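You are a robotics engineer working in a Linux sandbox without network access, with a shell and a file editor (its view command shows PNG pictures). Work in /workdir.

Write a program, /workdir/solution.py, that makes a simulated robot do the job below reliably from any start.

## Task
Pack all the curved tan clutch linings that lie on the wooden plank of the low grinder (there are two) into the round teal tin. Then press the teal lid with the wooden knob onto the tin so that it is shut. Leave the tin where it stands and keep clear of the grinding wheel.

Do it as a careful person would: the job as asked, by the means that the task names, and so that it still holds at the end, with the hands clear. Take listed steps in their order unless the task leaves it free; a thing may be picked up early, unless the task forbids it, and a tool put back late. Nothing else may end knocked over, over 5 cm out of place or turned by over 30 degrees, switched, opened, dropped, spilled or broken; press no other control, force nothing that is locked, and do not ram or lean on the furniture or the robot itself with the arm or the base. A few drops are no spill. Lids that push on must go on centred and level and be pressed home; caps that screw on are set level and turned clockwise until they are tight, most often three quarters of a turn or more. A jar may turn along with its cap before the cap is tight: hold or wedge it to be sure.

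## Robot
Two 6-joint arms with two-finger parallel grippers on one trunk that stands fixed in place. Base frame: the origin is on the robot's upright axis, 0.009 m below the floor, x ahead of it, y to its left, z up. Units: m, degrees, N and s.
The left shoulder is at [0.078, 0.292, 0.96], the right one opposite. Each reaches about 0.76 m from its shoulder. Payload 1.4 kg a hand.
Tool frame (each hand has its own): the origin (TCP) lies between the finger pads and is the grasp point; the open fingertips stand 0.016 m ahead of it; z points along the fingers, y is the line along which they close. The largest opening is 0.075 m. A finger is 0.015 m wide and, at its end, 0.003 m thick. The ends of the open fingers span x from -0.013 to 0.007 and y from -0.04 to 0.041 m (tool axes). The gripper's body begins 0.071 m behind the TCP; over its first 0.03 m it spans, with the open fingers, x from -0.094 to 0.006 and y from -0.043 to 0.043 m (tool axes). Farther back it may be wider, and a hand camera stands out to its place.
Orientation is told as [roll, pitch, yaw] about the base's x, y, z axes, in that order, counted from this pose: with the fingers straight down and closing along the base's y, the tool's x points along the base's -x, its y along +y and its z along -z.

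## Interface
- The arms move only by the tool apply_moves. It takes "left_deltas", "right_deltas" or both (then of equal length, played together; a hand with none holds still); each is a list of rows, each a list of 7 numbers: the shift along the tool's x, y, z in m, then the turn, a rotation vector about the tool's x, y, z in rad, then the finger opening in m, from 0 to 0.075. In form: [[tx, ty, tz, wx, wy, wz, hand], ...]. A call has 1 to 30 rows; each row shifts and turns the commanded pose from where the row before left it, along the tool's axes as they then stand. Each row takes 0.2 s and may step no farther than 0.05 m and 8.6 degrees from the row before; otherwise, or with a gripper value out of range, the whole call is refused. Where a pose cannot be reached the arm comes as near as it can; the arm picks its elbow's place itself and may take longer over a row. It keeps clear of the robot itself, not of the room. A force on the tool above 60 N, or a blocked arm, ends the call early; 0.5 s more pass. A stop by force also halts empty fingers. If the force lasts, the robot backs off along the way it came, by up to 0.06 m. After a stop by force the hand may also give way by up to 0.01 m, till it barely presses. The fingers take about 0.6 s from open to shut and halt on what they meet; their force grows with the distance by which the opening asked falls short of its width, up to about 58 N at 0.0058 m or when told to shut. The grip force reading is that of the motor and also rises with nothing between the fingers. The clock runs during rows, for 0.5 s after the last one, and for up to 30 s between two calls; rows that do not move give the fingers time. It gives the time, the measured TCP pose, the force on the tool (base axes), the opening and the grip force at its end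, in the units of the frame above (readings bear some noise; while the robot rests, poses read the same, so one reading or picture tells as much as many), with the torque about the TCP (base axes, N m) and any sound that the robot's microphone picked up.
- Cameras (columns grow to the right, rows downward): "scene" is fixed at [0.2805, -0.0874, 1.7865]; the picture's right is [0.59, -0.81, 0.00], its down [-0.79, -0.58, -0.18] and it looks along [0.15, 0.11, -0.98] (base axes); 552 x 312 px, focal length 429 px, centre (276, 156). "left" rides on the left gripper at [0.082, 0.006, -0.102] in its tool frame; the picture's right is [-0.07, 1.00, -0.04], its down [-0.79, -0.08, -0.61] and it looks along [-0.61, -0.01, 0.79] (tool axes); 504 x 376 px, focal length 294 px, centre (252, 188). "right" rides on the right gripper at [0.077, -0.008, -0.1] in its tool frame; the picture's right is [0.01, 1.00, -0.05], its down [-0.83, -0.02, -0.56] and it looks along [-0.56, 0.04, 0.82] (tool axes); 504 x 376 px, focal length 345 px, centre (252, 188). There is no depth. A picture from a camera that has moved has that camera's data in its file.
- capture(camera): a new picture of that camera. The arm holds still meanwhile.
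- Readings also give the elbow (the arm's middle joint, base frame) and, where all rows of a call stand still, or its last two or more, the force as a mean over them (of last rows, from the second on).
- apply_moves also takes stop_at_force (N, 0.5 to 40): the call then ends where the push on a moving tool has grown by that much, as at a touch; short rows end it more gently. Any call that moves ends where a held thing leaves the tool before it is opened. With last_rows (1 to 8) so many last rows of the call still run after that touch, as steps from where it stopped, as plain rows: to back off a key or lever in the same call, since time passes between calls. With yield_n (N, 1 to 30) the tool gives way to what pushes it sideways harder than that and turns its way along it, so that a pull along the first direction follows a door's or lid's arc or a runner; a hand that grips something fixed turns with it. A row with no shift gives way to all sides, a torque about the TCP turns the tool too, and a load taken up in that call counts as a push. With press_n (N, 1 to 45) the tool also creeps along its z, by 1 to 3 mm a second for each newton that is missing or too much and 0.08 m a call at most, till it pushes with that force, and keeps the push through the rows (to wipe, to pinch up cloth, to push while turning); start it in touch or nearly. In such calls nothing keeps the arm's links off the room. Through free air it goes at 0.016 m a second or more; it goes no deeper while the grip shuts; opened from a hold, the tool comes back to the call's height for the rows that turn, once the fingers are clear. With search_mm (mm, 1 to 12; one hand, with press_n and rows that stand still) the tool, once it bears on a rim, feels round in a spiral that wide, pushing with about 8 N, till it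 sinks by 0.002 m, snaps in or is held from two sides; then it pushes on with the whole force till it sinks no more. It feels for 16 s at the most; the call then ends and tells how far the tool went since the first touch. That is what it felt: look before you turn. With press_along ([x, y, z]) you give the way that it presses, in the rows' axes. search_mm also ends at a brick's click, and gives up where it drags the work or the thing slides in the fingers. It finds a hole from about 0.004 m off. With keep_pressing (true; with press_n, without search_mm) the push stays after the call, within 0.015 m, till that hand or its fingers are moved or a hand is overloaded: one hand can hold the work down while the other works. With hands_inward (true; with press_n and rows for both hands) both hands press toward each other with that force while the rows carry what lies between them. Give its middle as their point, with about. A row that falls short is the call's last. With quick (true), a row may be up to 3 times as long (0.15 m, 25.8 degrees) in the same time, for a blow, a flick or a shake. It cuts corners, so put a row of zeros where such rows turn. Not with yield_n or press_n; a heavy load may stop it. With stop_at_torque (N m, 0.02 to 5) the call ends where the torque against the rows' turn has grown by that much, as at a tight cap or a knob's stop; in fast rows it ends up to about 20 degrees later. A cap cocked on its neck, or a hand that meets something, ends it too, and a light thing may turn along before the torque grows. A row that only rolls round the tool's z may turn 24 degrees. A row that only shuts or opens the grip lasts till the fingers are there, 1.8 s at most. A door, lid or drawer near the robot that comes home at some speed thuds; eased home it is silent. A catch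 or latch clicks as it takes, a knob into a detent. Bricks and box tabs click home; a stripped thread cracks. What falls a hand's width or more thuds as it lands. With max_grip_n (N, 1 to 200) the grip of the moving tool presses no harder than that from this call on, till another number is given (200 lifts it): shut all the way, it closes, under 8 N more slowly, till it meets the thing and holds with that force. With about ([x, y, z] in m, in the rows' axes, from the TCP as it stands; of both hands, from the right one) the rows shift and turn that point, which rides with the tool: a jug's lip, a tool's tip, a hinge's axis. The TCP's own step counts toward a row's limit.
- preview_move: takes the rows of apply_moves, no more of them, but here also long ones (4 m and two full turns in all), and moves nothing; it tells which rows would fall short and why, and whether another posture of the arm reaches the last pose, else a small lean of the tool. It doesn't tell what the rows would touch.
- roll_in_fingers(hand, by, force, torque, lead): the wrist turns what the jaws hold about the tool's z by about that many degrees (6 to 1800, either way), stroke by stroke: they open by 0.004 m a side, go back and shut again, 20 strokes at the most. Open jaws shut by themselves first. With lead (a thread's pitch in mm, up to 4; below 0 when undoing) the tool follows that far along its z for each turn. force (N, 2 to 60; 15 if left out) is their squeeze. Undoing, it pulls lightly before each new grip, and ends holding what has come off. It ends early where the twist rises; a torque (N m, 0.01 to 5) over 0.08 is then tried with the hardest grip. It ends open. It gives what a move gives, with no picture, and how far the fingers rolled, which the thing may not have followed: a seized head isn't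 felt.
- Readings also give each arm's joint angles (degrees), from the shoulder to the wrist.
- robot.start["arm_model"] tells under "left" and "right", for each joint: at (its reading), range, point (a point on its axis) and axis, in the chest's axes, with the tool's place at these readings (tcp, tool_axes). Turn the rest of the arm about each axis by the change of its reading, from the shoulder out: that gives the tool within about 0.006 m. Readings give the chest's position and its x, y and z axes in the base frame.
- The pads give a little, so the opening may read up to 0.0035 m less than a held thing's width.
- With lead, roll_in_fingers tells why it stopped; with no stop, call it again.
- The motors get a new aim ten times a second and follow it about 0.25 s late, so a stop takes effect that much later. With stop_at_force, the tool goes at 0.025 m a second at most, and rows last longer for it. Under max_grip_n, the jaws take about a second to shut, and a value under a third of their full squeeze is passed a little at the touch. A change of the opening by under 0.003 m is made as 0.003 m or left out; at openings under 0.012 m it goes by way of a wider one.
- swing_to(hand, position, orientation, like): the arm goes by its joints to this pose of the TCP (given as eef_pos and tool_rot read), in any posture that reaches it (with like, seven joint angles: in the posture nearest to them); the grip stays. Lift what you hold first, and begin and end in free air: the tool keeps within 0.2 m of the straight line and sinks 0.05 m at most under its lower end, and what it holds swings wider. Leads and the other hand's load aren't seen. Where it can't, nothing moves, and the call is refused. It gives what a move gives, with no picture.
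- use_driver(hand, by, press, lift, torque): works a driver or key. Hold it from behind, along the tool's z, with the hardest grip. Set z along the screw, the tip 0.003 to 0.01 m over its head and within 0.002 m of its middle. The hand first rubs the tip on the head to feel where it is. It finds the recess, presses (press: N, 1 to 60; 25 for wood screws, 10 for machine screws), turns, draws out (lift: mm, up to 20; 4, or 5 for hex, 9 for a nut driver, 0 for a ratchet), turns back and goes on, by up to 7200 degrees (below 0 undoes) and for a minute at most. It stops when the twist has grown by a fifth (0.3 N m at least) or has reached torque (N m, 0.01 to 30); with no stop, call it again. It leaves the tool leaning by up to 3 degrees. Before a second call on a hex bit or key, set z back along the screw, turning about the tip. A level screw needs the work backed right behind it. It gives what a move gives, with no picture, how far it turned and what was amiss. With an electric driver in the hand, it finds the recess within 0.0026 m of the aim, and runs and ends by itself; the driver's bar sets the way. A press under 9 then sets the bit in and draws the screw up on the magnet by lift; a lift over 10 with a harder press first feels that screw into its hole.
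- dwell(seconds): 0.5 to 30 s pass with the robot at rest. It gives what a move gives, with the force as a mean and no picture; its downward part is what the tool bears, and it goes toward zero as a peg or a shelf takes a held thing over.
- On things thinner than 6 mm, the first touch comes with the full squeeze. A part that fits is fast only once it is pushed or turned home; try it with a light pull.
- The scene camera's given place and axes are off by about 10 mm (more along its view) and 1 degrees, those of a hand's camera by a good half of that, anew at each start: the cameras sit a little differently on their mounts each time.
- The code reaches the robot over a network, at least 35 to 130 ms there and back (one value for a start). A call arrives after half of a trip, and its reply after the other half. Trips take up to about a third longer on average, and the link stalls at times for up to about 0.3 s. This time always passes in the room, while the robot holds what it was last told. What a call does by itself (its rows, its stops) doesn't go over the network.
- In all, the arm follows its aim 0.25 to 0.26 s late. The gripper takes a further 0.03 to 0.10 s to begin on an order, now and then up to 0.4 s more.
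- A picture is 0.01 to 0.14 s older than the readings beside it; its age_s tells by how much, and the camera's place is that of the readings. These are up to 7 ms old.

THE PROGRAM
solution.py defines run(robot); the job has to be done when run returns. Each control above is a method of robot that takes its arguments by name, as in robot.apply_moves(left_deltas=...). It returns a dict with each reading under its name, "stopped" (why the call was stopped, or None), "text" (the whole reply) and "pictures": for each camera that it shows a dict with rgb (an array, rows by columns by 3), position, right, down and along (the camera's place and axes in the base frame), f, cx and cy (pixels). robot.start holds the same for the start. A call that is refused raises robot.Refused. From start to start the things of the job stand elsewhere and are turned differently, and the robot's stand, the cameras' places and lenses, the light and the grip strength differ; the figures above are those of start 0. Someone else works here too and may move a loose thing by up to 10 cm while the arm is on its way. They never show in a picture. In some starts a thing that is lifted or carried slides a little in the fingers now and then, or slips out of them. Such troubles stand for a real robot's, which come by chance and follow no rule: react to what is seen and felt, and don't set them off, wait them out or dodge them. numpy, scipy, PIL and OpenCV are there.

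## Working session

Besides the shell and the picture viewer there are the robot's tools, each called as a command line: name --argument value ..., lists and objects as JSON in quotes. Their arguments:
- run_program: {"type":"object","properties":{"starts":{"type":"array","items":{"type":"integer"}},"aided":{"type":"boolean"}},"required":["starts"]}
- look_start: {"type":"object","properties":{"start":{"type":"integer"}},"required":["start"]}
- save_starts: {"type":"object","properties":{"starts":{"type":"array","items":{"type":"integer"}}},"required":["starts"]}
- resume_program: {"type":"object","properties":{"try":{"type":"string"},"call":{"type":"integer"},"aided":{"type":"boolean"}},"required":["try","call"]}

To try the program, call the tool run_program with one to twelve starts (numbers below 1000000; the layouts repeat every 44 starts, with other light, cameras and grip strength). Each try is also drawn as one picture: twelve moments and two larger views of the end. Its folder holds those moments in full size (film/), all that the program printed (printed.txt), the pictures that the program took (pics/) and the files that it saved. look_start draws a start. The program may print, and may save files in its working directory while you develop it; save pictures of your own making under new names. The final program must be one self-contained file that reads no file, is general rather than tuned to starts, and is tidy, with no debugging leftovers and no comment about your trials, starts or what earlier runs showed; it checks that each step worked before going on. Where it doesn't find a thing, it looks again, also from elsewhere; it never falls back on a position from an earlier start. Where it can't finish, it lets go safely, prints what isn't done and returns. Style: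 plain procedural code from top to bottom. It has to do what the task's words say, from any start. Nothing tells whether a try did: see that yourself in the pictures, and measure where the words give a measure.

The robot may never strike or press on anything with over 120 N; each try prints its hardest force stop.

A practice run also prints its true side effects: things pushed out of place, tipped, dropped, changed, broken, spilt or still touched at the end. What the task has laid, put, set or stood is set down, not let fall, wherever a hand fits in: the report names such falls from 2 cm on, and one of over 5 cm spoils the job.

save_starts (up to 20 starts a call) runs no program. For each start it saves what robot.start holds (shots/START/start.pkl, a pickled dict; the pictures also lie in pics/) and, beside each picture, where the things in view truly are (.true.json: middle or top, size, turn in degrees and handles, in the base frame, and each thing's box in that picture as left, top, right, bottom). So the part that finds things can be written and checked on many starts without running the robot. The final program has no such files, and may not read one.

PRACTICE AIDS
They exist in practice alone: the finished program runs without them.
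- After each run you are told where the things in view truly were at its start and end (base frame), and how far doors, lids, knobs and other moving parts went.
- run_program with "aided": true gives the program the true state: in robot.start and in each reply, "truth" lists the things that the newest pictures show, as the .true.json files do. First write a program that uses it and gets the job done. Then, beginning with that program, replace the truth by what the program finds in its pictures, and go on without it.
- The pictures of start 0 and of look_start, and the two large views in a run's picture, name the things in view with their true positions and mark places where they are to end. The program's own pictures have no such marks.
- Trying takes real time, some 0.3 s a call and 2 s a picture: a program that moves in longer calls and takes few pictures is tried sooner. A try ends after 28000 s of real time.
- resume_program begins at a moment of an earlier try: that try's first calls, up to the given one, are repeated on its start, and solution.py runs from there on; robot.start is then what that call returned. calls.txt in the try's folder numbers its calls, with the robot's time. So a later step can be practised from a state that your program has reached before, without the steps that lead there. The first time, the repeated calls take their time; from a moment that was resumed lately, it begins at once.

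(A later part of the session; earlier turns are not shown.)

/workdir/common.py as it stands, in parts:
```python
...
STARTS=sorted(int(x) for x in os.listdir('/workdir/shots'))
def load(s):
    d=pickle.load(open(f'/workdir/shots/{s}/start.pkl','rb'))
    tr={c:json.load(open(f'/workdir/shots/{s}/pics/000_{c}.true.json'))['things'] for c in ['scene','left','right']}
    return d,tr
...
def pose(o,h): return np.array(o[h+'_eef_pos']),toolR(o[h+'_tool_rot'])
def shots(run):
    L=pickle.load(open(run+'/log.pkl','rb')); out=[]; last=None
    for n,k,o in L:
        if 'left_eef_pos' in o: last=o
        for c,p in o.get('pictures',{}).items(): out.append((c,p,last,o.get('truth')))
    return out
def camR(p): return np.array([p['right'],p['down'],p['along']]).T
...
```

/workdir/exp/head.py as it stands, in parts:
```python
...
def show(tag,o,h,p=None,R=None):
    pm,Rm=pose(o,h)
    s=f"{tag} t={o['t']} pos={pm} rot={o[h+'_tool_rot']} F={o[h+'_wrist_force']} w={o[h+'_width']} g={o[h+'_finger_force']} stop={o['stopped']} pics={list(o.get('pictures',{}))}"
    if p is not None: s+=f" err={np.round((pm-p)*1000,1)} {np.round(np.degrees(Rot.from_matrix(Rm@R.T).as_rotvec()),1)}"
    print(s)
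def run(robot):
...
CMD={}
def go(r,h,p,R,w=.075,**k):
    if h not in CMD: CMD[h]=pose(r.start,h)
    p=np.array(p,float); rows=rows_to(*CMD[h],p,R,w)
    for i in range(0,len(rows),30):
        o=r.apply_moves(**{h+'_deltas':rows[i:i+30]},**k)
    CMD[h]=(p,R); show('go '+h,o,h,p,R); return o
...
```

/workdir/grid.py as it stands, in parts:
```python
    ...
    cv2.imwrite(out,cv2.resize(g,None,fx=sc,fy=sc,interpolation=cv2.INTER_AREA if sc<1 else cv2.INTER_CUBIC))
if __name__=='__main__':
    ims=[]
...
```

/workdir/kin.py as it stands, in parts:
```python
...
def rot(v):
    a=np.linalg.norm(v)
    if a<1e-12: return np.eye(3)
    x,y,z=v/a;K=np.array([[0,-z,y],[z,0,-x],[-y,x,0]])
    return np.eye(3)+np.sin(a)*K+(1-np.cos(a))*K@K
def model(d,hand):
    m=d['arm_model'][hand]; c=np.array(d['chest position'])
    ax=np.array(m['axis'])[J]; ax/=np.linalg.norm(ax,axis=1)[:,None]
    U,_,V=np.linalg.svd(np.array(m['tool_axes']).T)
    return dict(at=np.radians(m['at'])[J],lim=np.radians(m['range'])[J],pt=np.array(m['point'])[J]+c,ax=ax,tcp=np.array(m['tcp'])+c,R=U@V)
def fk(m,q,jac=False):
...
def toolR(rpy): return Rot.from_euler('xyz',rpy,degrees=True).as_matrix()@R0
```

View /workdir/view/a.png

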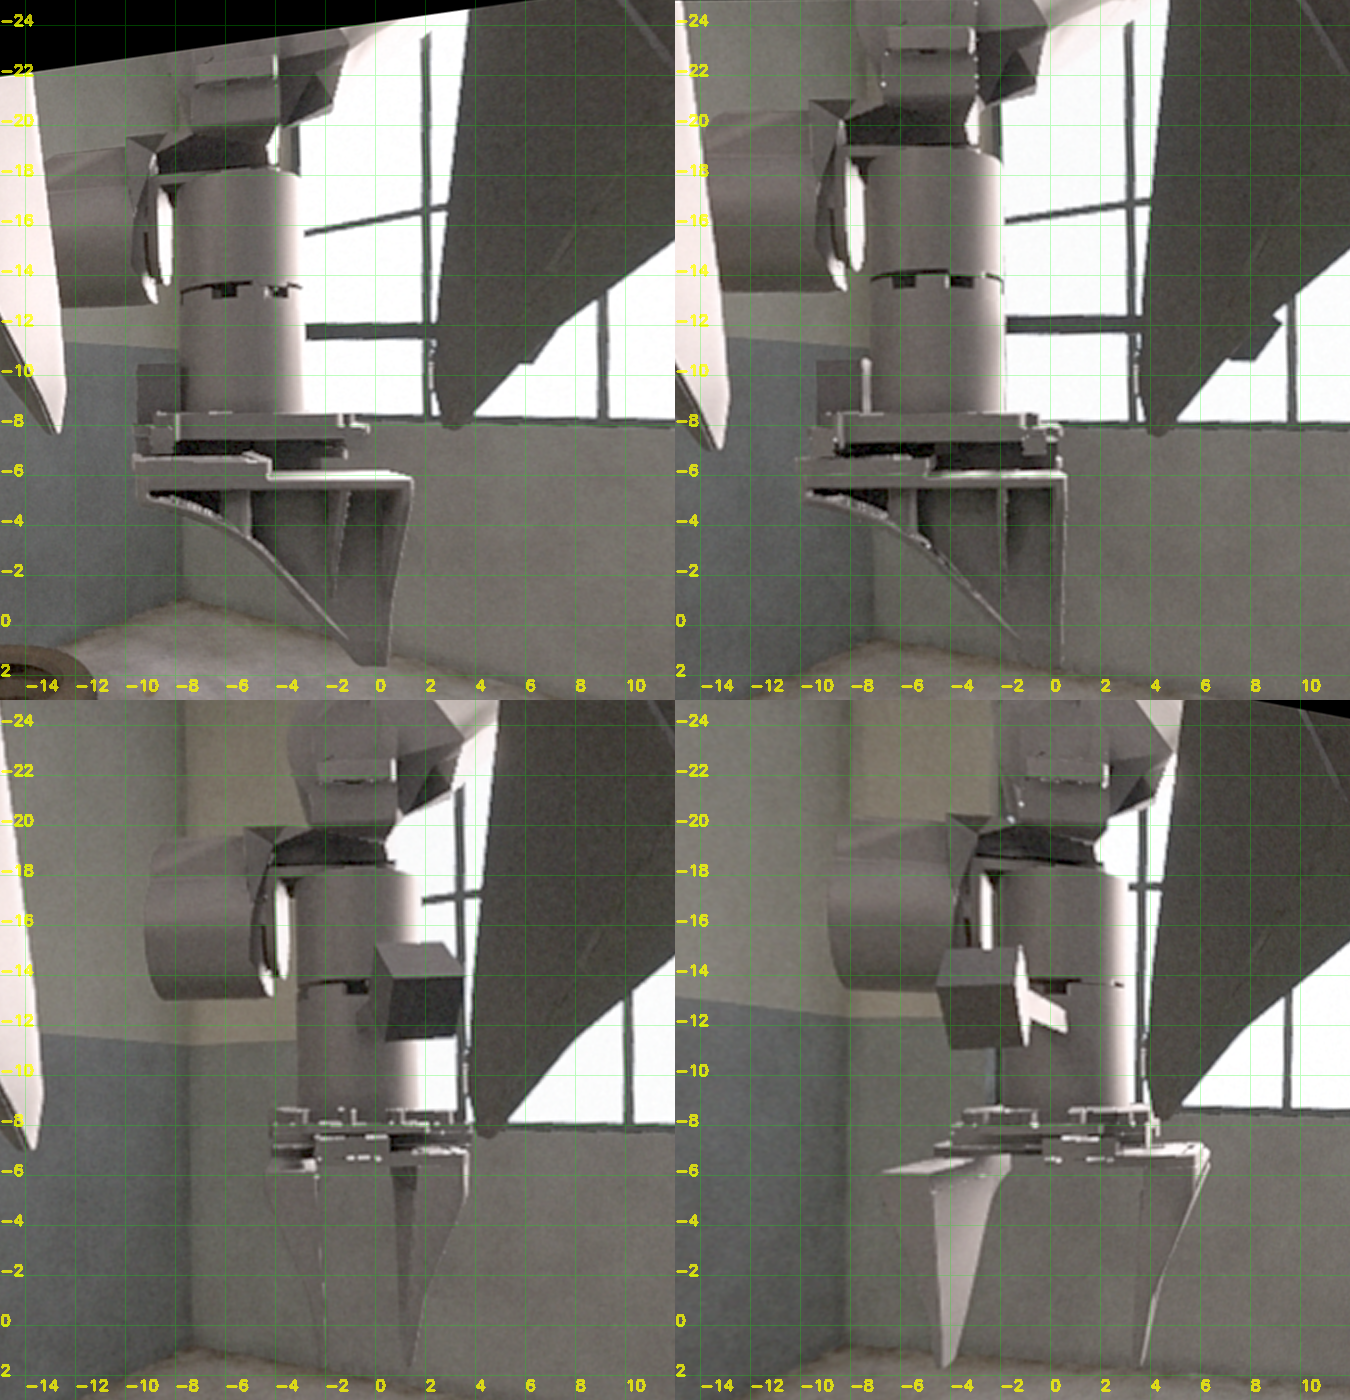

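```bash
cd /workdir; cat > plan.py <<'E'
def arm_geometry(m):
    pt,ax=m['pt'],m['ax']
    z=m['R'][:,2]
    W=pt[5]+z*((pt[4]-pt[5])@z)
    g=dict(m,wrist=m['R'].T@(W-m['tcp']),off=np.linalg.norm((pt[1]-pt[0])[:2]),L=[np.linalg.norm(pt[2]-pt[1]),np.linalg.norm(pt[3]-pt[2]),np.linalg.norm(W-pt[3])],zero=np.zeros(6),sign=np.ones(6))
    a0=aik(g,m['tcp'][None],m['R'][None])[0][0]
    p,R=fk(m,m['at']+.05)
    g['sign']=np.sign(aik(g,p[None],R[None])[0][0]-a0); g['zero']=m['at']-g['sign']*a0
    return g
def aik(g,P,R):
    W=P+R@g['wrist']; z=R[:,:,2]
    d=W-g['pt'][0]; az=np.arctan2(d[:,1],d[:,0])
    out=np.c_[np.cos(az),np.sin(az),0*az]; side=np.c_[-np.sin(az),np.cos(az),0*az]; up=np.array([0,0,1.])
    lean=np.arcsin(np.clip((z*side).sum(1),-1,1)); pitch=np.arctan2(z[:,2],(z*out).sum(1))
    link=out*np.cos(pitch)[:,None]+up*np.sin(pitch)[:,None]
    ax5=np.cross(link,side)
    roll=np.arctan2((R[:,:,1]*ax5).sum(1),-(R[:,:,0]*ax5).sum(1))
    J4=W-g['L'][2]*link
    S=np.r_[g['pt'][0][:2],g['pt'][1][2]]+g['off']*out
    e=J4-S; D=np.linalg.norm(e,axis=1); a,b=g['L'][:2]
    upper=np.arctan2(e[:,2],(e*out).sum(1))+np.arccos(np.clip((a*a+D*D-b*b)/(2*a*D),-1,1))
    bend=np.arccos(np.clip((D*D-a*a-b*b)/(2*a*b),-1,1))
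    E=S+a*(out*np.cos(upper)[:,None]+up*np.sin(upper)[:,None])
    q=np.c_[az,upper,bend,pitch-upper+bend,lean,roll]*g['sign']+g['zero']
    room=np.minimum(q-g['lim'][:,0],g['lim'][:,1]-q).min(1)
    return q,room,a+b-D,(E,J4,W,ax5)
def hand_balls(w,cam,along):
    B=[]
    for s in(-1,1):
        for z,x0,t in[(.014,-.008,.003),(.006,-.014,.004),(-.002,-.022,.005),(-.012,-.03,.007),(-.025,-.04,.011),(-.04,-.06,.017),(-.058,-.094,.024)]:
            r=min(t/2,.006)
            for x in np.linspace(x0+r,.006-r,max(2,int((.006-x0)/.014)+1)):
                for y in {r,t-r}: B.append([x,s*(w/2+y),z,r])
    for x in np.linspace(-.086,-.002,5):
        for y in np.linspace(-.035,.035,5): B.append([x,y,-.078,.009])
    B.append([-.084,0,-.097,.014])
    for z in np.linspace(-.105,-.18,4): B.append([-.044,0,z,.031])
    c=cam-.014*along; B.append([*c,.021])
    for t in np.linspace(.3,.8,5): B.append([*(t*c+(1-t)*np.array([-.044,0,-.12])),.007])
    return np.array(B)
def cyl(P,c,ax,r,h0,h1):
    d=P-c; h=d@ax; rad=np.sqrt(np.maximum((d*d).sum(-1)-h*h,0))-r; h=np.maximum(h0-h,h-h1)
    return np.hypot(np.maximum(rad,0),np.maximum(h,0))+np.minimum(np.maximum(rad,h),0)
def body_balls(g,P,R,B):
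    q,room,spare,(E,J4,W,ax5)=aik(g,P,R)
    X=P[:,None]+B[:,:3]@R.transpose(0,2,1)
    ex=np.stack([W+.045*ax5,W+.07*ax5,J4,(J4+W)/2+.02*ax5,.75*J4+.25*E,.5*J4+.5*E,E],1)
    return np.concatenate([X,ex],1),np.r_[B[:,3],.036,.04,.042,.04,.045,.045,.05],q,room,spare
UP=np.array([0,0,1.])
def clear_parts(X,r,w):
    u=w['u'];v=np.cross(UP,u)
    wheel=np.minimum(cyl(X,w['hub'],u,.102,-.014,.014),cyl(X,w['hub'],u,.018,-.042,0))
    wheel=np.minimum(wheel,cyl(X,w['hub'],u,.09,.05,.4))
    d=X-w['tin']; b=np.stack([-.056-d@u,np.maximum(-.095-d@v,d@v-.16),d[...,2]],-1)
    plank=np.linalg.norm(np.maximum(b,0),axis=-1)+np.minimum(b.max(-1),0)
    tin=cyl(X,w['tin'],UP,.048,0,.05)
    lid=np.minimum(cyl(X,w['lid'],UP,.0505,0,.022),cyl(X,w['lid'],UP,.011,0,.044))
    return wheel-r,tin-r,lid-r,plank-r
def world_from(th):
    tin=[t for t in th if t['name']=='packing tin'][0]
    a=np.radians(tin['yaw']+31.4);u=np.array([np.cos(a),np.sin(a),0]);v=np.cross(UP,u)
    o=np.r_[tin['centre'][:2],tin['foot_top_z'][0]]
    w=dict(u=u,tin=o,lid=o+.0225*u+.115*v,hub=o+.137*u-.009*v+.125*UP,lin=[])
    for t in th:
        if t['name']=='lid': w['lid']=np.r_[t['centre'][:2],t['foot_top_z'][0]]
        if t['name']=='low grinder wheel': w['hub']=np.array(t['pivot']);w['u']=np.array(t['axis'])/np.linalg.norm(t['axis'])
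        if t['name']=='clutch lining': w['lin'].append((np.r_[t['centre'][:2],t['foot_top_z'][0]],np.radians(t['yaw'])))
    return w
E
cat > exp/e3.py <<'E'
def path_ok(g,B,w,a,b,need):
    n=12;rv=Rot.from_matrix(a[1].T@b[1]).as_rotvec()
    P=np.array([a[0]+(b[0]-a[0])*t for t in np.linspace(0.1,1,n)]);R=np.array([a[1]@rot(rv*t) for t in np.linspace(0.1,1,n)])
    X,r,q,room,spare=body_balls(g,P,R,B)
    return min(c.min() for c in clear_parts(X,r,w))>need and room.min()>.1 and spare.min()>.006
def main(r):
    w=world_from(r.start['truth']); rng=np.random.default_rng(0)
    go(r,'right',[.33,-.2,.95],toolR([0,0,0]))
    go(r,'right',[.28,-.42,.93],toolR([0,0,-20]))
    for h in ['left','right']:
        g=arm_geometry(model(r.start,h)); cp,cR=cam_in_tool(r.start,h); B=hand_balls(.075,cp,cR[:,2])
        if h=='right':
            go(r,'left',[.40,.15,.85],toolR([0,0,-20]));go(r,'left',[.28,.42,.93],toolR([0,0,20]));go(r,'right',[.36,-.1,.92],toolR([0,0,20]))
        else: go(r,'left',[.42,.1,.82],toolR([0,0,-20]))
        n=0
        for it in range(20000):
            az=-35 if h=='left' else 35
            R=toolR([0,0,0]); R=rot(UP*np.radians(az))@rot(np.radians([rng.uniform(-30,30),rng.uniform(-45,10),0]))@rot(UP*np.radians(rng.uniform(-80,80)))@R
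            tgt=.6*w['tin']+.25*w['lid']+.15*w['hub']
            ray=R@cR@[0,-.28,1]; c=tgt-ray*rng.uniform(.18,.33); p=c-R@cp
            if path_ok(g,B,w,CMD[h],(p,R),.035):
                go(r,h,p,R); r.capture(camera=h); n+=1
                if n>=22: break
E
cat kin.py plan.py exp/head.py exp/e3.py > solution.py
cat >> common.py <<'E'
exec(open('/workdir/plan.py').read())
def cam_in_tool(o,h):
    p,R=pose(o,h);c=o['pictures'][h]
    return R.T@(c['position']-p),R.T@np.array([c['right'],c['down'],c['along']]).T
E
python3 - <<'E'
from common import *
d,tr=load(0)
for h in ['left','right']:
    m=model(d,h);g=arm_geometry(m);print(g['wrist'],g['L'],g['sign'],np.degrees(g['zero']))
    for i in range(4):
        q=m['at']+np.random.uniform(-.6,.6,6);p,R=fk(m,q);print(np.degrees(aik(g,p[None],R[None])[0][0]-q))
w=world_from(tr['scene']);g=arm_geometry(model(d,'left'));cp,cR=cam_in_tool(d,'left');B=hand_balls(.075,cp,cR[:,2]);print(len(B))
for c,p,o,_ in shots('runs/006_start0')[-6:]:
    P,R=pose(o,'left');X,r,*_=body_balls(g,P[None],R[None],B);print([(round(c.min(),3),c.argmin()) for c in clear_parts(X,r,w)])
A=[]
for s in STARTS:
    d,_=load(s)
    for h in ['left','right']:
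        cp,cR=cam_in_tool(d,h);A.append(np.r_[cp,cR[:,2],cR[:,0]])
A=np.array(A);print(A.min(0),A.max(0))
E
```

```text
[-0.044   0.     -0.1664] [np.float64(0.2639576860028894), np.float64(0.25228979368971705), np.float64(0.07392746693533159)] [-1. -1.  1. -1.  1. -1.] [  0.0021  90.0099  13.7529 -13.7586  90.0056   0.0016]
[-0.0001  0.0006 -0.0022  0.0017 -0.0002 -0.0002]
[-0.0009  0.0004  0.0055 -0.0063  0.0003 -0.0014]
[-0.0002 -0.0001 -0.0004  0.0006  0.0001  0.0002]
[-0.0006  0.0008  0.0013 -0.0027  0.0001 -0.0012]
[-0.0439  0.     -0.1663] [np.float64(0.2640392016349088), np.float64(0.2522537214789903), np.float64(0.07399403293798122)] [ 1. -1.  1. -1. -1.  1.] [ -0.0046  90.003   13.737  -13.7383  90.0023  -0.0015]
[-0.0011 -0.003   0.0049 -0.0031  0.0008 -0.002 ]
[-0.0001  0.0006  0.0002 -0.0011  0.     -0.0002]
[ 0.0018 -0.0005 -0.0055  0.0054 -0.0058 -0.0028]
[ 0.0012 -0.0009 -0.0033  0.0023  0.0017  0.0004]
114
[(np.float64(0.088), np.int64(23)), (np.float64(0.103), np.int64(1)), (np.float64(0.145), np.int64(39)), (np.float64(0.153), np.int64(1))]
[(np.float64(0.1), np.int64(23)), (np.float64(0.064), np.int64(1)), (np.float64(0.099), np.int64(40)), (np.float64(0.114), np.int64(1))]
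[(np.float64(0.103), np.int64(14)), (np.float64(0.026), np.int64(1)), (np.float64(0.057), np.int64(1)), (np.float64(0.076), np.int64(40))]
[(np.float64(0.1), np.int64(23)), (np.float64(0.039), np.int64(0)), (np.float64(0.107), np.int64(39)), (np.float64(0.079), np.int64(1))]
[(np.float64(0.043), np.int64(62)), (np.float64(0.02), np.int64(40)), (np.float64(0.106), np.int64(40)), (np.float64(0.07), np.int64(40))]
[(np.float64(0.075), np.int64(23)), (np.float64(0.023), np.int64(41)), (np.float64(0.135), np.int64(39)), (np.float64(0.038), np.int64(40))]
[ 0.075  -0.0139 -0.1046 -0.6724 -0.1291  0.7366 -0.1982  0.98   -0.0993] [ 0.089   0.0139 -0.0984 -0.547   0.131   0.8364  0.1805  1.      0.1044]
```

run_program --starts '[25,3,11]' --aided true

```text
start 25: the program ran to its end; ended at 135 s after 94 calls; force stops 0; side effects: none; picture: runs/007_start25/film.png
truly, at the start (base frame, m): clutch lining middle [0.581, -0.118, 0.558], turned -124.0 degrees; packing tin middle [0.489, -0.046, 0.576], turned -95.0 degrees; clutch lining middle [0.418, -0.091, 0.558], turned -89.0 degrees; low grinder wheel middle [0.618, -0.335, 0.676], turned to -0.0 degrees (shut 0.0, open 360.0); low grinder switch middle [0.571, -0.372, 0.589], turned to -12.0 degrees (shut -12.0, open 12.0); lid middle [0.602, -0.016, 0.573], turned -95.0 degrees
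truly, at the end (base frame, m): clutch lining middle [0.581, -0.118, 0.558], turned -124.0 degrees; packing tin middle [0.489, -0.046, 0.576], turned -95.0 degrees; clutch lining middle [0.418, -0.091, 0.558], turned -89.0 degrees; lid middle [0.602, -0.016, 0.573], turned -95.0 degrees; low grinder wheel middle [0.618, -0.335, 0.676], turned to -0.0 degrees (shut 0.0, open 360.0)
truly, parts that move: low grinder wheel turns from 0 (shut) to 360 (open) degrees: -0 at the start, -0 to -0 on the way, -0 at the end; low grinder switch turns from -12 (shut) to 12 (open) degrees: -12 at the start, -12 to -12 on the way, -12 at the end; fan rotor turns from 0 (shut) to 360 (open) degrees: 0 at the start, 0 to 0 on the way, 0 at the end
-20.9, -14.3, 24.9] F=[0.5, 0.4, -0.4] w=0.075 g=0.1 stop=None pics=[] err=[-4.3 -0.3 -6.7] [-0.7  1.1  0.8]
go right t=90.1 pos=[ 0.4211 -0.1343  0.723 ] rot=[-33.3, -20.4, 74.9] F=[2.6, 2.6, -5.1] w=0.075 g=0.0 stop=None pics=[] err=[-1.9 -0.9 -4.2] [-0.4  0.7 -0.2]
go right t=93.5 pos=[ 0.3685 -0.0395  0.7285] rot=[-4.3, -34.5, -14.3] F=[-1.6, -4.1, 2.0] w=0.075 g=0.1 stop=None pics=[] err=[ 1.7 -1.3  4.3] [ 0.4 -0.3  0.3]
go right t=98.2 pos=[ 0.466  -0.0513  0.7098] rot=[-36.0, 12.3, 99.0] F=[-3.4, -2.1, 3.0] w=0.075 g=0.1 stop=None pics=[] err=[0.  2.9 6.6] [ 0.2 -0.9 -0.3]
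go right t=100.2 pos=[ 0.4779 -0.0319  0.7398] rot=[-29.1, 9.1, 61.3] F=[-9.3, -9.4, 3.0] w=0.075 g=0.1 stop=None pics=[] err=[-0.7  0.4  4.5] [-0.3 -0.1  0.4]
go right t=102.8 pos=[ 0.4313 -0.0781  0.6603] rot=[-25.3, -39.0, 32.2] F=[0.6, 2.0, -1.3] w=0.075 g=0.1 stop=None pics=[] err=[-1.5  0.6 -1.3] [-0.1  0.4  0.7]
go right t=104.8 pos=[ 0.4741 -0.065   0.6949] rot=[-29.7, -12.6, 57.8] F=[-4.4, -3.7, 2.9] w=0.075 g=0.2 stop=None pics=[] err=[1.2 3.  4.7] [ 0.3 -0.7 -0.2]
go right t=107.7 pos=[ 0.3708 -0.0832  0.6693] rot=[0.6, -44.0, -6.0] F=[2.3, 0.6, -2.9] w=0.075 g=0.1 stop=None pics=[] err=[-2.9 -3.9 -5.1] [-0.9  1.1  0.1]
go right t=111.3 pos=[ 0.4606 -0.0707  0.6998] rot=[-39.3, -3.5, 84.9] F=[-0.8, 0.9, 0.6] w=0.075 g=0.0 stop=None pics=[] err=[1.7 2.6 4.6] [ 0.5 -0.5 -0.2]
go right t=113.0 pos=[ 0.4965 -0.0649  0.7166] rot=[-25.2, 5.5, 107.6] F=[-3.9, -2.4, 1.5] w=0.075 g=0.0 stop=None pics=[] err=[1.3 3.7 6.6] [ 0.3 -0.6 -0.1]
go right t=115.0 pos=[ 0.4025 -0.1262  0.7177] rot=[-41.8, -16.4, 79.6] F=[2.5, 1.5, -4.2] w=0.075 g=0.1 stop=None pics=[] err=[-1.2 -3.6 -3.8] [-0.5  1.   0.2]
go right t=118.2 pos=[ 0.4656 -0.0572  0.6921] rot=[-12.0, -22.7, 1.1] F=[-5.9, -3.7, 1.7] w=0.075 g=0.1 stop=None pics=[] err=[1.  1.3 4.1] [ 0.1 -0.5  0.4]
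go right t=122.7 pos=[ 0.4456 -0.1243  0.7532] rot=[-36.8, 3.2, 112.6] F=[1.5, 2.0, -3.4] w=0.075 g=0.0 stop=None pics=[] err=[-1.2 -1.  -4.4] [-0.6  1.  -0.1]
go right t=128.1 pos=[ 0.4441 -0.0314  0.7698] rot=[-4.8, -11.7, -29.7] F=[1.1, 0.3, 0.9] w=0.075 g=0.1 stop=None pics=[] err=[-1.2  1.8  4.2] [ 0.2 -0.3  0.5]
go right t=132.2 pos=[ 0.4951 -0.0457  0.6883] rot=[-24.6, 7.5, 67.6] F=[5.7, 4.8, -2.8] w=0.075 g=0.1 stop=None pics=[] err=[-3.3 -3.7 -8.6] [-0.3  1.3 -0.7]
go right t=134.6 pos=[ 0.3985 -0.107   0.7481] rot=[-14.6, -23.8, 29.0] F=[3.5, 3.6, -2.5] w=0.075 g=0.0 stop=None pics=[] err=[-1.7  0.2 -2.8] [-0.9  0.7  0.4]

start 3: the program ran to its end; ended at 130 s after 94 calls; force stops 0; side effects: none; picture: runs/007_start3/film.png
truly, at the start (base frame, m): clutch lining middle [0.492, -0.089, 0.555], turned 138.0 degrees; packing tin middle [0.481, 0.023, 0.574], turned -91.0 degrees; clutch lining middle [0.422, -0.033, 0.555], turned -59.0 degrees; low grinder wheel middle [0.634, -0.255, 0.674], turned to -0.0 degrees (shut 0.0, open 360.0); low grinder switch middle [0.59, -0.295, 0.586], turned to -12.0 degrees (shut -12.0, open 12.0); lid middle [0.591, 0.062, 0.57], turned -91.0 degrees
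truly, at the end (base frame, m): clutch lining middle [0.492, -0.089, 0.555], turned 138.0 degrees; packing tin middle [0.481, 0.023, 0.574], turned -91.0 degrees; clutch lining middle [0.422, -0.033, 0.555], turned -59.0 degrees; lid middle [0.591, 0.062, 0.57], turned -91.0 degrees; low grinder wheel middle [0.634, -0.255, 0.674], turned to -0.0 degrees (shut 0.0, open 360.0); low grinder switch middle [0.59, -0.295, 0.586], turned to -12.0 degrees (shut -12.0, open 12.0)
truly, parts that move: low grinder wheel turns from 0 (shut) to 360 (open) degrees: -0 at the start, -0 to -0 on the way, -0 at the end; low grinder switch turns from -12 (shut) to 12 (open) degrees: -12 at the start, -12 to -12 on the way, -12 at the end; fan rotor turns from 0 (shut) to 360 (open) degrees: 0 at the start, 0 to 0 on the way, 0 at the end
[0.4761 0.0265 0.6938] rot=[-9.7, -13.0, 41.0] F=[-7.0, -6.7, 3.0] w=0.0749 g=0.0 stop=None pics=[] err=[1.6 1.4 5.2] [ 0.2 -0.5  0.5]
go right t=93.9 pos=[0.4852 0.002  0.6922] rot=[-0.7, -11.1, 52.6] F=[4.9, 4.4, -3.1] w=0.0749 g=0.0 stop=None pics=[] err=[-2.3 -1.3 -4.5] [-0.3  0.4 -0.2]
go right t=97.0 pos=[0.3859 0.0884 0.7357] rot=[-3.8, -34.1, -14.6] F=[-2.9, -8.4, 1.7] w=0.0749 g=0.0 stop=None pics=[] err=[2.2 2.8 6.9] [ 0.9 -0.   0.3]
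go right t=98.7 pos=[0.4461 0.0122 0.739 ] rot=[9.3, -13.5, -15.3] F=[6.5, 5.7, -3.9] w=0.0749 g=0.1 stop=None pics=[] err=[-2.8 -3.1 -8.2] [-0.7  0.8 -0.4]
go right t=100.0 pos=[0.4644 0.0283 0.6778] rot=[6.6, -29.3, -11.5] F=[-4.1, -5.7, 2.6] w=0.0749 g=0.2 stop=None pics=[] err=[0.1 1.1 5.5] [ 0.5  0.6 -0.3]
go right t=104.7 pos=[0.4198 0.0155 0.6735] rot=[-34.2, 12.1, 99.2] F=[1.4, 4.4, -1.6] w=0.0749 g=0.0 stop=None pics=[] err=[ 0.2 -1.1 -2.4] [ 0.2  0.9 -0.5]
go right t=108.1 pos=[0.418  0.0384 0.6515] rot=[-25.0, -38.8, 32.1] F=[-0.8, -0.7, -0.5] w=0.0749 g=0.1 stop=None pics=[] err=[-2.1  1.4 -2.4] [-0.   0.7  0.8]
go right t=110.2 pos=[0.4411 0.0389 0.6773] rot=[-29.4, -12.6, 57.8] F=[-2.4, -2.1, 3.4] w=0.0749 g=0.0 stop=None pics=[] err=[1.  2.4 5.1] [ 0.4 -0.5 -0.1]
go right t=113.0 pos=[0.3756 0.0389 0.6782] rot=[0.8, -44.0, -6.1] F=[2.0, 2.8, -1.8] w=0.0749 g=0.3 stop=None pics=[] err=[-1.6 -3.5 -6.3] [-0.8  1.1  0.2]
go right t=116.7 pos=[0.4169 0.0153 0.6731] rot=[-39.0, -3.6, 84.6] F=[-2.5, -6.1, 4.5] w=0.0749 g=0.0 stop=None pics=[] err=[0.8 1.6 5. ] [ 0.6 -0.2 -0.5]
go right t=119.2 pos=[0.4386 0.0097 0.6845] rot=[-11.8, -23.2, 36.7] F=[5.8, 6.5, -4.4] w=0.0749 g=0.1 stop=None pics=[] err=[-3.1 -3.1 -7.9] [-1.   0.6 -0. ]
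go right t=121.2 pos=[0.4151 0.0226 0.656 ] rot=[4.5, -50.9, -0.2] F=[0.4, 1.1, 3.9] w=0.0749 g=0.1 stop=None pics=[] err=[3.6 2.2 4.5] [0.2 0.2 0.2]
go right t=122.9 pos=[0.4607 0.0401 0.6665] rot=[-13.8, -31.1, 19.3] F=[-0.2, 0.2, 0.5] w=0.0749 g=0.2 stop=None pics=[] err=[1.5 2.3 5.4] [ 0.6 -0.5 -0.3]
go right t=126.8 pos=[ 0.4442 -0.005   0.6849] rot=[-23.9, 6.1, 107.1] F=[2.5, 3.4, -3.3] w=0.0749 g=0.1 stop=None pics=[] err=[-0.9 -4.1 -6.3] [-0.6  0.5 -0.7]
go right t=128.8 pos=[ 0.4235 -0.0092  0.6742] rot=[-26.9, -17.5, 76.1] F=[1.7, 2.1, -3.0] w=0.0749 g=0.1 stop=None pics=[] err=[-4.1 -0.8 -6.9] [-1.1  1.1  0.6]
go right t=130.1 pos=[ 0.3575 -0.0233  0.6869] rot=[-41.8, -16.6, 79.5] F=[2.1, 3.1, -4.8] w=0.0749 g=0.0 stop=None pics=[] err=[-1.4 -1.  -4.1] [-0.3  0.9  0.1]

start 11: the program ran to its end; ended at 139 s after 94 calls; force stops 0; side effects: none; picture: runs/007_start11/film.png
truly, at the start (base frame, m): clutch lining middle [0.513, -0.111, 0.559], turned -60.0 degrees; packing tin middle [0.516, -0.001, 0.577], turned -95.0 degrees; clutch lining middle [0.443, -0.03, 0.559], turned -94.0 degrees; low grinder wheel middle [0.645, -0.29, 0.678], turned to -0.0 degrees (shut 0.0, open 360.0); lid middle [0.63, 0.029, 0.574], turned -95.0 degrees; low grinder switch middle [0.598, -0.327, 0.59], turned to -12.0 degrees (shut -12.0, open 12.0)
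truly, at the end (base frame, m): clutch lining middle [0.513, -0.111, 0.559], turned -60.0 degrees; packing tin middle [0.516, -0.001, 0.577], turned -95.0 degrees; clutch lining middle [0.443, -0.03, 0.559], turned -94.0 degrees; lid middle [0.63, 0.029, 0.574], turned -95.0 degrees; low grinder wheel middle [0.645, -0.29, 0.678], turned to -0.0 degrees (shut 0.0, open 360.0); low grinder switch middle [0.598, -0.327, 0.59], turned to -12.0 degrees (shut -12.0, open 12.0)
truly, parts that move: low grinder wheel turns from 0 (shut) to 360 (open) degrees: -0 at the start, -0 to -0 on the way, -0 at the end; low grinder switch turns from -12 (shut) to 12 (open) degrees: -12 at the start, -12 to -12 on the way, -12 at the end; fan rotor turns from 0 (shut) to 360 (open) degrees: 0 at the start, 0 to 0 on the way, 0 at the end
4.5, 11.9, 99.2] F=[2.2, 2.2, -2.2] w=0.075 g=0.0 stop=None pics=[] err=[-0.2 -0.9 -4.4] [ 0.4  0.7 -0.4]
go right t=103.9 pos=[0.4559 0.0022 0.6529] rot=[-25.3, -38.4, 32.3] F=[2.3, 2.2, -1.9] w=0.075 g=0.1 stop=None pics=[] err=[-4.4 -0.  -6.8] [-0.4  1.   0.8]
go right t=106.2 pos=[0.485  0.0092 0.6823] rot=[-29.5, -12.8, 58.0] F=[-8.4, -7.6, 4.8] w=0.075 g=0.0 stop=None pics=[] err=[1.4 3.2 4.3] [ 0.6 -0.7  0. ]
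go right t=109.2 pos=[4.132e-01 5.000e-04 6.795e-01] rot=[1.2, -44.1, -6.2] F=[1.8, 0.9, -0.2] w=0.075 g=0.1 stop=None pics=[] err=[-0.5 -3.4 -6.9] [-0.5  0.9  0.4]
go right t=112.9 pos=[ 0.4615 -0.011   0.6803] rot=[-39.5, -3.7, 84.8] F=[-3.9, -5.8, 4.4] w=0.075 g=0.1 stop=None pics=[] err=[1.4 1.1 4.9] [ 0.6 -0.8 -0.3]
go right t=115.5 pos=[ 0.4799 -0.0251  0.6857] rot=[-11.6, -23.1, 37.1] F=[-0.8, -0.2, -2.3] w=0.075 g=0.0 stop=None pics=[] err=[ -4.2  -4.1 -10. ] [-0.9  0.8  0.5]
go right t=117.8 pos=[ 0.4542 -0.0151  0.6608] rot=[4.7, -51.4, -0.6] F=[1.7, 2.6, -1.2] w=0.075 g=0.1 stop=None pics=[] err=[4.2 0.8 6.6] [ 0.3 -0.3 -0. ]
go right t=119.6 pos=[0.5003 0.0062 0.6723] rot=[-14.1, -31.2, 19.3] F=[-5.0, -4.7, 4.3] w=0.075 g=0.0 stop=None pics=[] err=[1.3 3.  7.1] [ 0.4 -0.7 -0.5]
go right t=123.5 pos=[ 0.4883 -0.0259  0.69  ] rot=[-24.1, 5.9, 107.3] F=[0.3, 0.9, -1.4] w=0.075 g=0.1 stop=None pics=[] err=[-0.3 -3.3 -5.7] [-0.4  0.3 -0.5]
go right t=125.7 pos=[ 0.47   -0.0392  0.6809] rot=[-27.2, -17.5, 75.8] F=[1.8, 3.1, -3.3] w=0.075 g=0.0 stop=None pics=[] err=[-2.2 -2.7 -6. ] [-1.1  0.8  0.2]
go right t=127.1 pos=[ 0.4025 -0.0543  0.6959] rot=[-41.9, -16.3, 79.6] F=[2.0, 3.5, -4.0] w=0.075 g=0.0 stop=None pics=[] err=[-1.6 -2.7 -4.3] [-0.7  0.9  0.2]
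go right t=128.7 pos=[ 0.4599 -0.0837  0.7288] rot=[-18.1, -19.3, 75.2] F=[-3.5, -1.2, -2.0] w=0.075 g=0.0 stop=None pics=[] err=[-5.5 -5.3 -7.6] [-0.6  0.7 -0.4]
go right t=131.0 pos=[ 0.439  -0.0798  0.7326] rot=[-37.3, 2.6, 112.4] F=[1.9, 1.0, -0.5] w=0.075 g=0.1 stop=None pics=[] err=[ 1.   0.7 -0.1] [ 0.2  0.7 -0.3]
go right t=132.5 pos=[ 0.4927 -0.0161  0.6845] rot=[-27.9, 4.0, 104.5] F=[-4.5, -5.8, 3.3] w=0.075 g=0.1 stop=None pics=[] err=[4.6 0.4 6.6] [ 0.7 -0.1  0.2]
go right t=136.1 pos=[ 0.4195 -0.0171  0.7436] rot=[-14.0, -24.2, 28.7] F=[1.1, -0.1, -0.4] w=0.075 g=0.0 stop=None pics=[] err=[-2.  -0.3 -5.4] [-0.2  0.6  0.4]
go right t=138.6 pos=[ 0.412  -0.0317  0.6925] rot=[28.1, -38.4, -26.0] F=[0.3, 0.5, 2.0] w=0.075 g=0.1 stop=None pics=[] err=[3.  2.2 2.8] [0.3 0.  0.2]
```

```bash
cd /workdir; sed -i 's/^    print(s)$/    print(s,file=open("dbg.txt","a"))/' exp/head.py; cat > sfm.py <<'E'
from common import *
import sys,itertools
from scipy.optimize import least_squares
from scipy.sparse import lil_matrix
def sfm(run):
    S=[s for s in shots(run) if s[0]!='scene']
    sift=cv2.SIFT_create(contrastThreshold=.015)
    masks={}
    for h in['left','right']:
        A=np.array([cv2.cvtColor(s[1]['rgb'],cv2.COLOR_RGB2GRAY) for s in S if s[0]==h]).astype('f4')
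        masks[h]=None
    F=[]
    for c,p,o,_ in S:
        k,d=sift.detectAndCompute(cv2.cvtColor(p['rgb'],cv2.COLOR_RGB2GRAY),None)
        xy=np.array([a.pt for a in k])-.25+.5; F.append(((xy-[p['cx'],p['cy']])/p['f'],np.sqrt(d/d.sum(1,keepdims=True))))
    par={}
    def find(a):
        while par.setdefault(a,a)!=a: a=par[a]
        return a
    for i,j in itertools.combinations(range(len(S)),2):
        D=F[i][1]@F[j][1].T; b=D.argmax(1); srt=np.partition(D,-2,axis=1)[:,-2:]
        ok=(np.sqrt(np.maximum(2-2*srt[:,1],0))<.8*np.sqrt(2-2*srt[:,0]))&(D.argmax(0)[b]==np.arange(len(b)))
        a=np.nonzero(ok)[0];b=b[a]
        k=np.linalg.norm(F[i][0][a]-F[j][0][b],axis=1)>.01;a=a[k];b=b[k]
        if len(a)<20: continue
        E,m=cv2.findEssentialMat(F[i][0][a],F[j][0][b],np.eye(3),cv2.RANSAC,.999,.003)
        if m is None or m.sum()<20: continue
        for x,y in zip(a[m[:,0]>0],b[m[:,0]>0]): par[find((i,x))]=find((j,y))
    T={}
    for a in list(par): T.setdefault(find(a),[]).append(a)
    T=[t for t in T.values() if len(t)>=3 and len({a for a,_ in t})==len(t)]
    C=np.array([s[1]['position'] for s in S]);R=np.array([camR(s[1]) for s in S]);C0=C.copy();Rr=R.copy()
    X=[];T2=[]
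    for t in T:
        A=np.zeros((3,3));b=np.zeros(3)
        for i,k in t:
            d=R[i]@np.r_[F[i][0][k],1];d/=np.linalg.norm(d);M=np.eye(3)-np.outer(d,d);A+=M;b+=M@C[i]
        A+=np.eye(3)*.002;b+=.002*(C[i]+d*.5)
        x=np.linalg.solve(A,b)
        if min((x-C[i])@R[i][:,2] for i,_ in t)<.05: x=C[i]+d*.6
        if min((x-C[i])@R[i][:,2] for i,_ in t)>.05: X.append(x);T2.append(t)
    X=np.array(X);ci=np.array([i for t in T2 for i,_ in t]);pi=np.array([n for n,t in enumerate(T2) for _ in t]);uv=np.array([F[i][0][k] for t in T2 for i,k in t])
    hi=np.array([s[0]=='right' for s in S]).astype(int)[ci];n=len(S);K=np.zeros((2,2))
    import scipy.sparse as sp, scipy.sparse.linalg as spl
    for it in range(45):
        q=np.einsum('nij,ni->nj',R[ci],X[pi]-C[ci]);z=np.maximum(q[:,2:],.02);y=q[:,:2]/z;r2=np.minimum((y*y).sum(1,keepdims=True),2)
        e=(y*(1+K[hi,:1]+K[hi,1:]*r2)-uv)*320;s=max(.5,20*.8**it);w=1/np.sqrt(1+(e*e).sum(1)/s/s)/.4
        Jq=np.zeros((len(e),2,3));Jq[:,0,0]=Jq[:,1,1]=1/z[:,0];Jq[:,:,2]=-y/z;Jq*=320
        JX=Jq@R[ci].transpose(0,2,1);Jr=np.cross(JX,(X[pi]-C[ci])[:,None])
        V=np.concatenate([-JX,Jr,JX,320*y[:,:,None],320*(y*r2)[:,:,None]],2)*w[:,None,None]
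        col=np.concatenate([ci[:,None]*6+np.arange(6),6*n+4+pi[:,None]*3+np.arange(3),6*n+hi[:,None]*2+np.arange(2)],1)
        Jm=sp.csr_matrix((V.ravel(),(np.repeat(np.arange(2*len(e)),11),np.repeat(col,2,0).ravel())),shape=(2*len(e),6*n+4+3*len(X)))
        pw=np.r_[np.tile([1/.01]*3+[1/.06]*3,n),[1e5 if it<25 else 10]*4,np.ones(3*len(X))*(30 if it<20 else 3)]**2
        pe=np.r_[np.c_[C-C0,Rot.from_matrix(R@Rr.transpose(0,2,1)).as_rotvec()].ravel(),K.ravel(),np.zeros(3*len(X))]
        H=(Jm.T@Jm+sp.diags(pw)).tocsc();g=Jm.T@(e*w[:,None]).ravel()+pw*pe;m=6*n+4
        Hp=H[m:,m:].tobsr((3,3));Hi=sp.bsr_matrix((np.linalg.inv(Hp.data),Hp.indices,Hp.indptr));Hc=H[:m,m:]
        d1=-np.linalg.solve((H[:m,:m]-Hc@Hi@Hc.T).toarray(),g[:m]-Hc@(Hi@g[m:]));d2=-Hi@(g[m:]+Hc.T@d1)
        dc=d1[:6*n].reshape(n,6);C=C+dc[:,:3];R=Rot.from_rotvec(dc[:,3:]).as_matrix()@R;K+=d1[6*n:].reshape(2,2);X+=np.clip(d2.reshape(-1,3),-.1,.1)
    en=np.linalg.norm(e,axis=1)
    print(run,len(X),len(e),'median',np.median(en),'inl',(en<1.5).mean(),'K',K.ravel(),'min per cam',np.bincount(ci[en<1.5]).min())
    good=np.bincount(pi,en<1.)==np.bincount(pi)
    pickle.dump((C,R,X[good],np.bincount(pi)[good],np.bincount(ci[en<1.5])),open(run+'/sfm.pkl','wb'))
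if __name__=='__main__':
    for r in sys.argv[1:]: sfm(r)
E
time python3 sfm.py runs/007_start*
```

```text
runs/007_start11 3914 23601 median 0.20860315506429505 inl 0.955467988644549 K [ 0.0001  0.     -0.0002  0.0001] min per cam 91
runs/007_start25 2295 12483 median 0.2884739041634416 inl 0.9227749739645918 K [ 0.0004 -0.      0.0009 -0.0003] min per cam 78
runs/007_start3 2795 16196 median 0.22160797374257887 inl 0.95171647320326 K [ 0.0002  0.0002  0.0002 -0.0003] min per cam 94
real	2m47.331s
user	4m45.244s
sys	0m1.245s
```

```bash
cd /workdir; cat > err1.py <<'E'
from common import *
import sys,glob
from scipy.optimize import least_squares
def gtorque(m,q):
    p,R,Jc,pts=fk(m,q,True);ax=Jc[3:].T
    W=p+R@[-.044,0,-.1664]
    cm=[(pts[1]+pts[2])/2,(pts[2]+pts[3])/2,(pts[4]*.75+pts[3]*.25)+.025*(pts[4]-W)/.04,W,p+R@[-.044,0,-.09]];ms=[1.47,.98,.47,.35,.55]
    return np.array([sum(ms[k]*np.cross(cm[k]-pts[j],[0,0,-9.81])@ax[j] for k in range(max(j-1,0),5)) for j in range(6)])
for run in sorted(glob.glob('runs/007*')):
    S=[s for s in shots(run) if s[0]!='scene'];C,R,X,_,_=pickle.load(open(run+'/sfm.pkl','rb'));st=S[0][2]
    for h in ['left','right']:
        m=model(st,h);g=arm_geometry(m);cp,cR=cam_in_tool(st,h);I=[i for i,s in enumerate(S) if s[0]==h]
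        Q=[]
        for i in I:
            Rt=camR(S[i][1])@cR.T;Q.append(aik(g,(S[i][1]['position']-Rt@cp)[None],Rt[None])[0][0])
        T=np.array([gtorque(m,q) for q in Q])
        for sig in [(1e-6,1e-6),(.02,1e-6),(.02,.02)]:
            def res(x,full=False):
                r=[];dq=[]
                for q,t,i in zip(Q,T,I):
                    p,Rt,Jc,_=fk(m,q+x[:6]+x[19:25]*t+x[25:31]*np.tanh(t/.05),True);c=p+Rt@(cp+x[6:9]);Rc=Rt@rot(x[9:12])@cR
                    G=rot(x[15:18]);o=np.array([.5,0,.6])
                    e=np.r_[G@(C[i]-o)*(1+x[18])+o+x[12:15]-c,Rot.from_matrix(G@R[i]@Rc.T).as_rotvec()]
                    r.append(e/([.001]*3+[.004]*3));dq.append(np.linalg.solve(Jc,np.r_[e[:3]+np.cross(e[3:],p-c),e[3:]]))
                if full: return np.array(r),np.array(dq)
                return np.r_[np.ravel(r),x[:6]/.04,x[6:9]/.01,x[9:12]/.02,x[12:19]/.1,x[19:25]/sig[0],x[25:31]/sig[1]]
            x=least_squares(res,np.zeros(31),method='lm').x;r,dq=res(x,True)
            print(run[-3:],h,'off',np.degrees(x[:6]).round(1),'mount',(x[6:9]*1e3).round(1),np.degrees(x[9:12]).round(1),'G',np.degrees(x[15:18]).round(1),(x[12:15]*1e3).round(),'s',x[18].round(3),'\n     c',np.degrees(x[20:24]).round(2),'b',np.degrees(x[28:31]).round(2),'rms mm',r[:,:3].std(0).round(1),'deg',np.degrees(r[:,3:].std(0)*.004).round(2),'dq',np.degrees(dq.std(0)).round(2))
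E
python3 err1.py
```

```text
t11 left off [-0.2  2.1 -3.   9.5 -1.4  0.9] mount [ 5.6 -0.9 11.5] [-0.   0.  -0.2] G [ 1.3  3.4 -0.6] [-20.  -4. -30.] s 0.074 
     c [-0. -0.  0.  0.] b [ 0. -0. -0.] rms mm [5.4 4.8 1. ] deg [0.13 0.2  0.44] dq [0.84 0.86 1.8  1.05 0.13 0.51]
t11 left off [-0.2  1.8 -2.5  9.9 -1.4  0.9] mount [ 6.  -0.9 12.1] [-0.   0.  -0.2] G [ 1.2  3.2 -0.6] [-18.  -5. -30.] s 0.078 
     c [ 0.02 -0.19 -0.43 -0.1 ] b [ 0. -0. -0.] rms mm [5.4 4.8 0.9] deg [0.13 0.22 0.44] dq [0.84 0.84 1.76 1.05 0.13 0.51]
t11 left off [-0.2  1.4 -2.   8.  -1.4  0.9] mount [ 6.  -0.9 12.2] [-0.   0.  -0.2] G [ 1.2  3.1 -0.6] [-18.  -6. -29.] s 0.079 
     c [ 0.02 -0.2  -0.45  0.22] b [ 1.99 -0.07 -0.02] rms mm [5.4 4.8 0.9] deg [0.13 0.22 0.44] dq [0.84 0.84 1.76 1.06 0.13 0.51]
t11 right off [ 0.   0.5  0.1 -0.8 -0.8  1.9] mount [ 0.8  4.5 -0.5] [0.1 0.  0.3] G [ 2.3  3.7 -0.7] [ -7.  19. -21.] s 0.047 
     c [0. 0. 0. 0.] b [-0.  0.  0.] rms mm [0.7 0.7 0.4] deg [0.06 0.08 0.14] dq [0.14 0.11 0.15 0.1  0.05 0.07]
t11 right off [ 0.   0.1  0.2 -0.8 -0.7  2. ] mount [ 0.8  4.5 -1. ] [0.2 0.  0.4] G [ 2.1  3.9 -0.8] [ -9.  18. -22.] s 0.048 
     c [0.04 0.   0.32 0.56] b [-0.  0.  0.] rms mm [0.6 0.7 0.4] deg [0.05 0.06 0.14] dq [0.13 0.1  0.14 0.08 0.04 0.06]
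t11 right off [ 0.   0.3  0.1 -0.6 -0.6  1.9] mount [ 0.8  4.5 -1.2] [0.2 0.  0.3] G [ 2.   4.1 -0.7] [-10.  17. -24.] s 0.047 
     c [0.04 0.01 0.32 0.23] b [-0.16  0.24  0.05] rms mm [0.6 0.7 0.4] deg [0.05 0.06 0.14] dq [0.13 0.1  0.14 0.08 0.04 0.06]
t25 left off [ 0.3 -0.8  0.6 -0.5  3.3 -0.2] mount [3.1 2.3 7.7] [ 0.6 -0.3  0. ] G [-1.3 -1.5  1.5] [11.  4.  4.] s -0.004 
     c [-0. -0.  0.  0.] b [-0.  0. -0.] rms mm [0.7 0.6 0.3] deg [0.08 0.07 0.11] dq [0.13 0.07 0.09 0.07 0.06 0.08]
t25 left off [ 0.3 -0.7  0.5 -0.6  3.3 -0.2] mount [3.  2.3 8.2] [ 0.6 -0.3  0. ] G [-1.3 -1.4  1.5] [11.  4.  3.] s -0.005 
     c [ 0.   -0.01  0.28  0.19] b [-0.  0. -0.] rms mm [0.6 0.6 0.3] deg [0.06 0.06 0.11] dq [0.13 0.07 0.14 0.11 0.05 0.08]
t25 left off [ 0.3 -0.5  0.4 -0.5  3.3 -0.2] mount [3.  2.3 8.1] [ 0.6 -0.3  0. ] G [-1.2 -1.3  1.5] [11.  4.  2.] s -0.005 
     c [ 0.   -0.01  0.29 -0.14] b [-0.12  0.07 -0.07] rms mm [0.6 0.6 0.3] deg [0.06 0.06 0.11] dq [0.13 0.07 0.14 0.1  0.05 0.08]
t25 right off [ 0.   0.3  0.3  1.2  2.4 -0.9] mount [-3.7 -1.8  4.6] [-0.2  0.1 -0.2] G [-1.  -0.8  0.1] [  2. -11.  -3.] s -0.006 
     c [-0. -0.  0.  0.] b [0. 0. 0.] rms mm [0.5 0.9 0.4] deg [0.05 0.1  0.14] dq [0.15 0.1  0.14 0.13 0.05 0.04]
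t25 right off [ 0.  -0.1  0.5  1.3  2.4 -0.9] mount [-3.6 -1.8  4.8] [-0.2  0.1 -0.2] G [-1.1 -0.7  0. ] [  1. -12.  -3.] s -0.005 
     c [ 0.04 -0.05  0.28  0.2 ] b [0. 0. 0.] rms mm [0.5 0.8 0.3] deg [0.05 0.06 0.14] dq [0.15 0.09 0.14 0.1  0.05 0.04]
t25 right off [ 0.   0.1  0.4  1.   2.6 -0.9] mount [-3.5 -1.8  4.6] [-0.1  0.1 -0.2] G [-1.3 -0.5  0. ] [ -0. -13.  -6.] s -0.004 
     c [ 0.04 -0.06  0.29  0.09] b [0.26 0.25 0.  ] rms mm [0.5 0.8 0.3] deg [0.06 0.06 0.14] dq [0.14 0.09 0.14 0.1  0.05 0.04]
rt3 left off [ 0.2 -0.2  0.6 -1.2 -0.8  3.8] mount [-5.3 -0.3  8.5] [ 0.1  0.2 -0.9] G [-1.2 -0.1  1.4] [ 0. -6.  1.] s -0.036 
     c [-0. -0.  0.  0.] b [-0.  0.  0.] rms mm [0.3 0.5 0.3] deg [0.06 0.08 0.11] dq [0.1  0.07 0.07 0.07 0.06 0.07]
rt3 left off [ 0.2 -0.4  0.6 -1.3 -0.8  3.8] mount [-5.3 -0.3  8.5] [ 0.1  0.2 -0.9] G [-1.1  0.1  1.4] [-1. -6.  1.] s -0.035 
     c [ 0.02 -0.01  0.3   0.37] b [-0.  0.  0.] rms mm [0.3 0.5 0.3] deg [0.05 0.06 0.11] dq [0.1  0.05 0.09 0.09 0.06 0.07]
rt3 left off [ 0.2 -0.3  0.4 -1.  -0.8  3.8] mount [-5.3 -0.3  8.4] [ 0.1  0.2 -0.9] G [-1.   0.2  1.4] [-1. -6.  0.] s -0.035 
     c [ 0.02 -0.01  0.31  0.08] b [-0.25  0.06  0.02] rms mm [0.3 0.5 0.3] deg [0.04 0.06 0.11] dq [0.1  0.05 0.09 0.08 0.05 0.07]
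rt3 right off [-0.2 -0.1  0.7 -1.4  0.5 -0.7] mount [-7.2 -1.9  8.8] [ 0.1  0.2 -0.1] G [-0.5  0.2  1.5] [ 4.  2. -0.] s -0.034 
     c [-0. -0.  0.  0.] b [-0.  0. -0.] rms mm [0.6 0.5 0.4] deg [0.1  0.07 0.11] dq [0.11 0.06 0.08 0.09 0.08 0.06]
rt3 right off [-0.2 -0.2  0.6 -1.6  0.6 -0.6] mount [-7.4 -1.8  8.9] [ 0.1  0.2 -0.1] G [-0.6  0.4  1.5] [ 3.  1. -1.] s -0.036 
     c [0.01 0.04 0.44 0.67] b [-0.  0. -0.] rms mm [0.5 0.5 0.4] deg [0.08 0.06 0.12] dq [0.1  0.06 0.09 0.09 0.06 0.06]
rt3 right off [-0.2 -0.1  0.5 -1.3  0.6 -0.6] mount [-7.4 -1.8  8.8] [ 0.1  0.2 -0.1] G [-0.7  0.4  1.5] [ 2.  0. -2.] s -0.036 
     c [0.01 0.04 0.45 0.51] b [-0.33  0.07 -0.01] rms mm [0.5 0.5 0.4] deg [0.08 0.06 0.12] dq [0.1  0.06 0.09 0.09 0.06 0.06]
```

```bash
cd /workdir; sed -e "s#runs/007\*#runs/007_start11#" -e "s/for h in \['left','right'\]/for h in ['left']/" -e "s/for sig in .*/for sig in [(1e-6,1e-6)]:/" err1.py > /tmp/e.py; echo "            print(np.c_[r[:,:3].round(1),np.degrees(r[:,3:]*.004).round(2),np.degrees(Q).round()])" >> /tmp/e.py; PYTHONPATH=. python3 /tmp/e.py
```

```text
Traceback (most recent call last):
  File "/tmp/e.py", line 1, in <module>
    from common import *
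  File "/workdir/common.py", line 1, in <module>
    import json,pickle,os,numpy as np,cv2
ModuleNotFoundError: No module named 'cv2'
```

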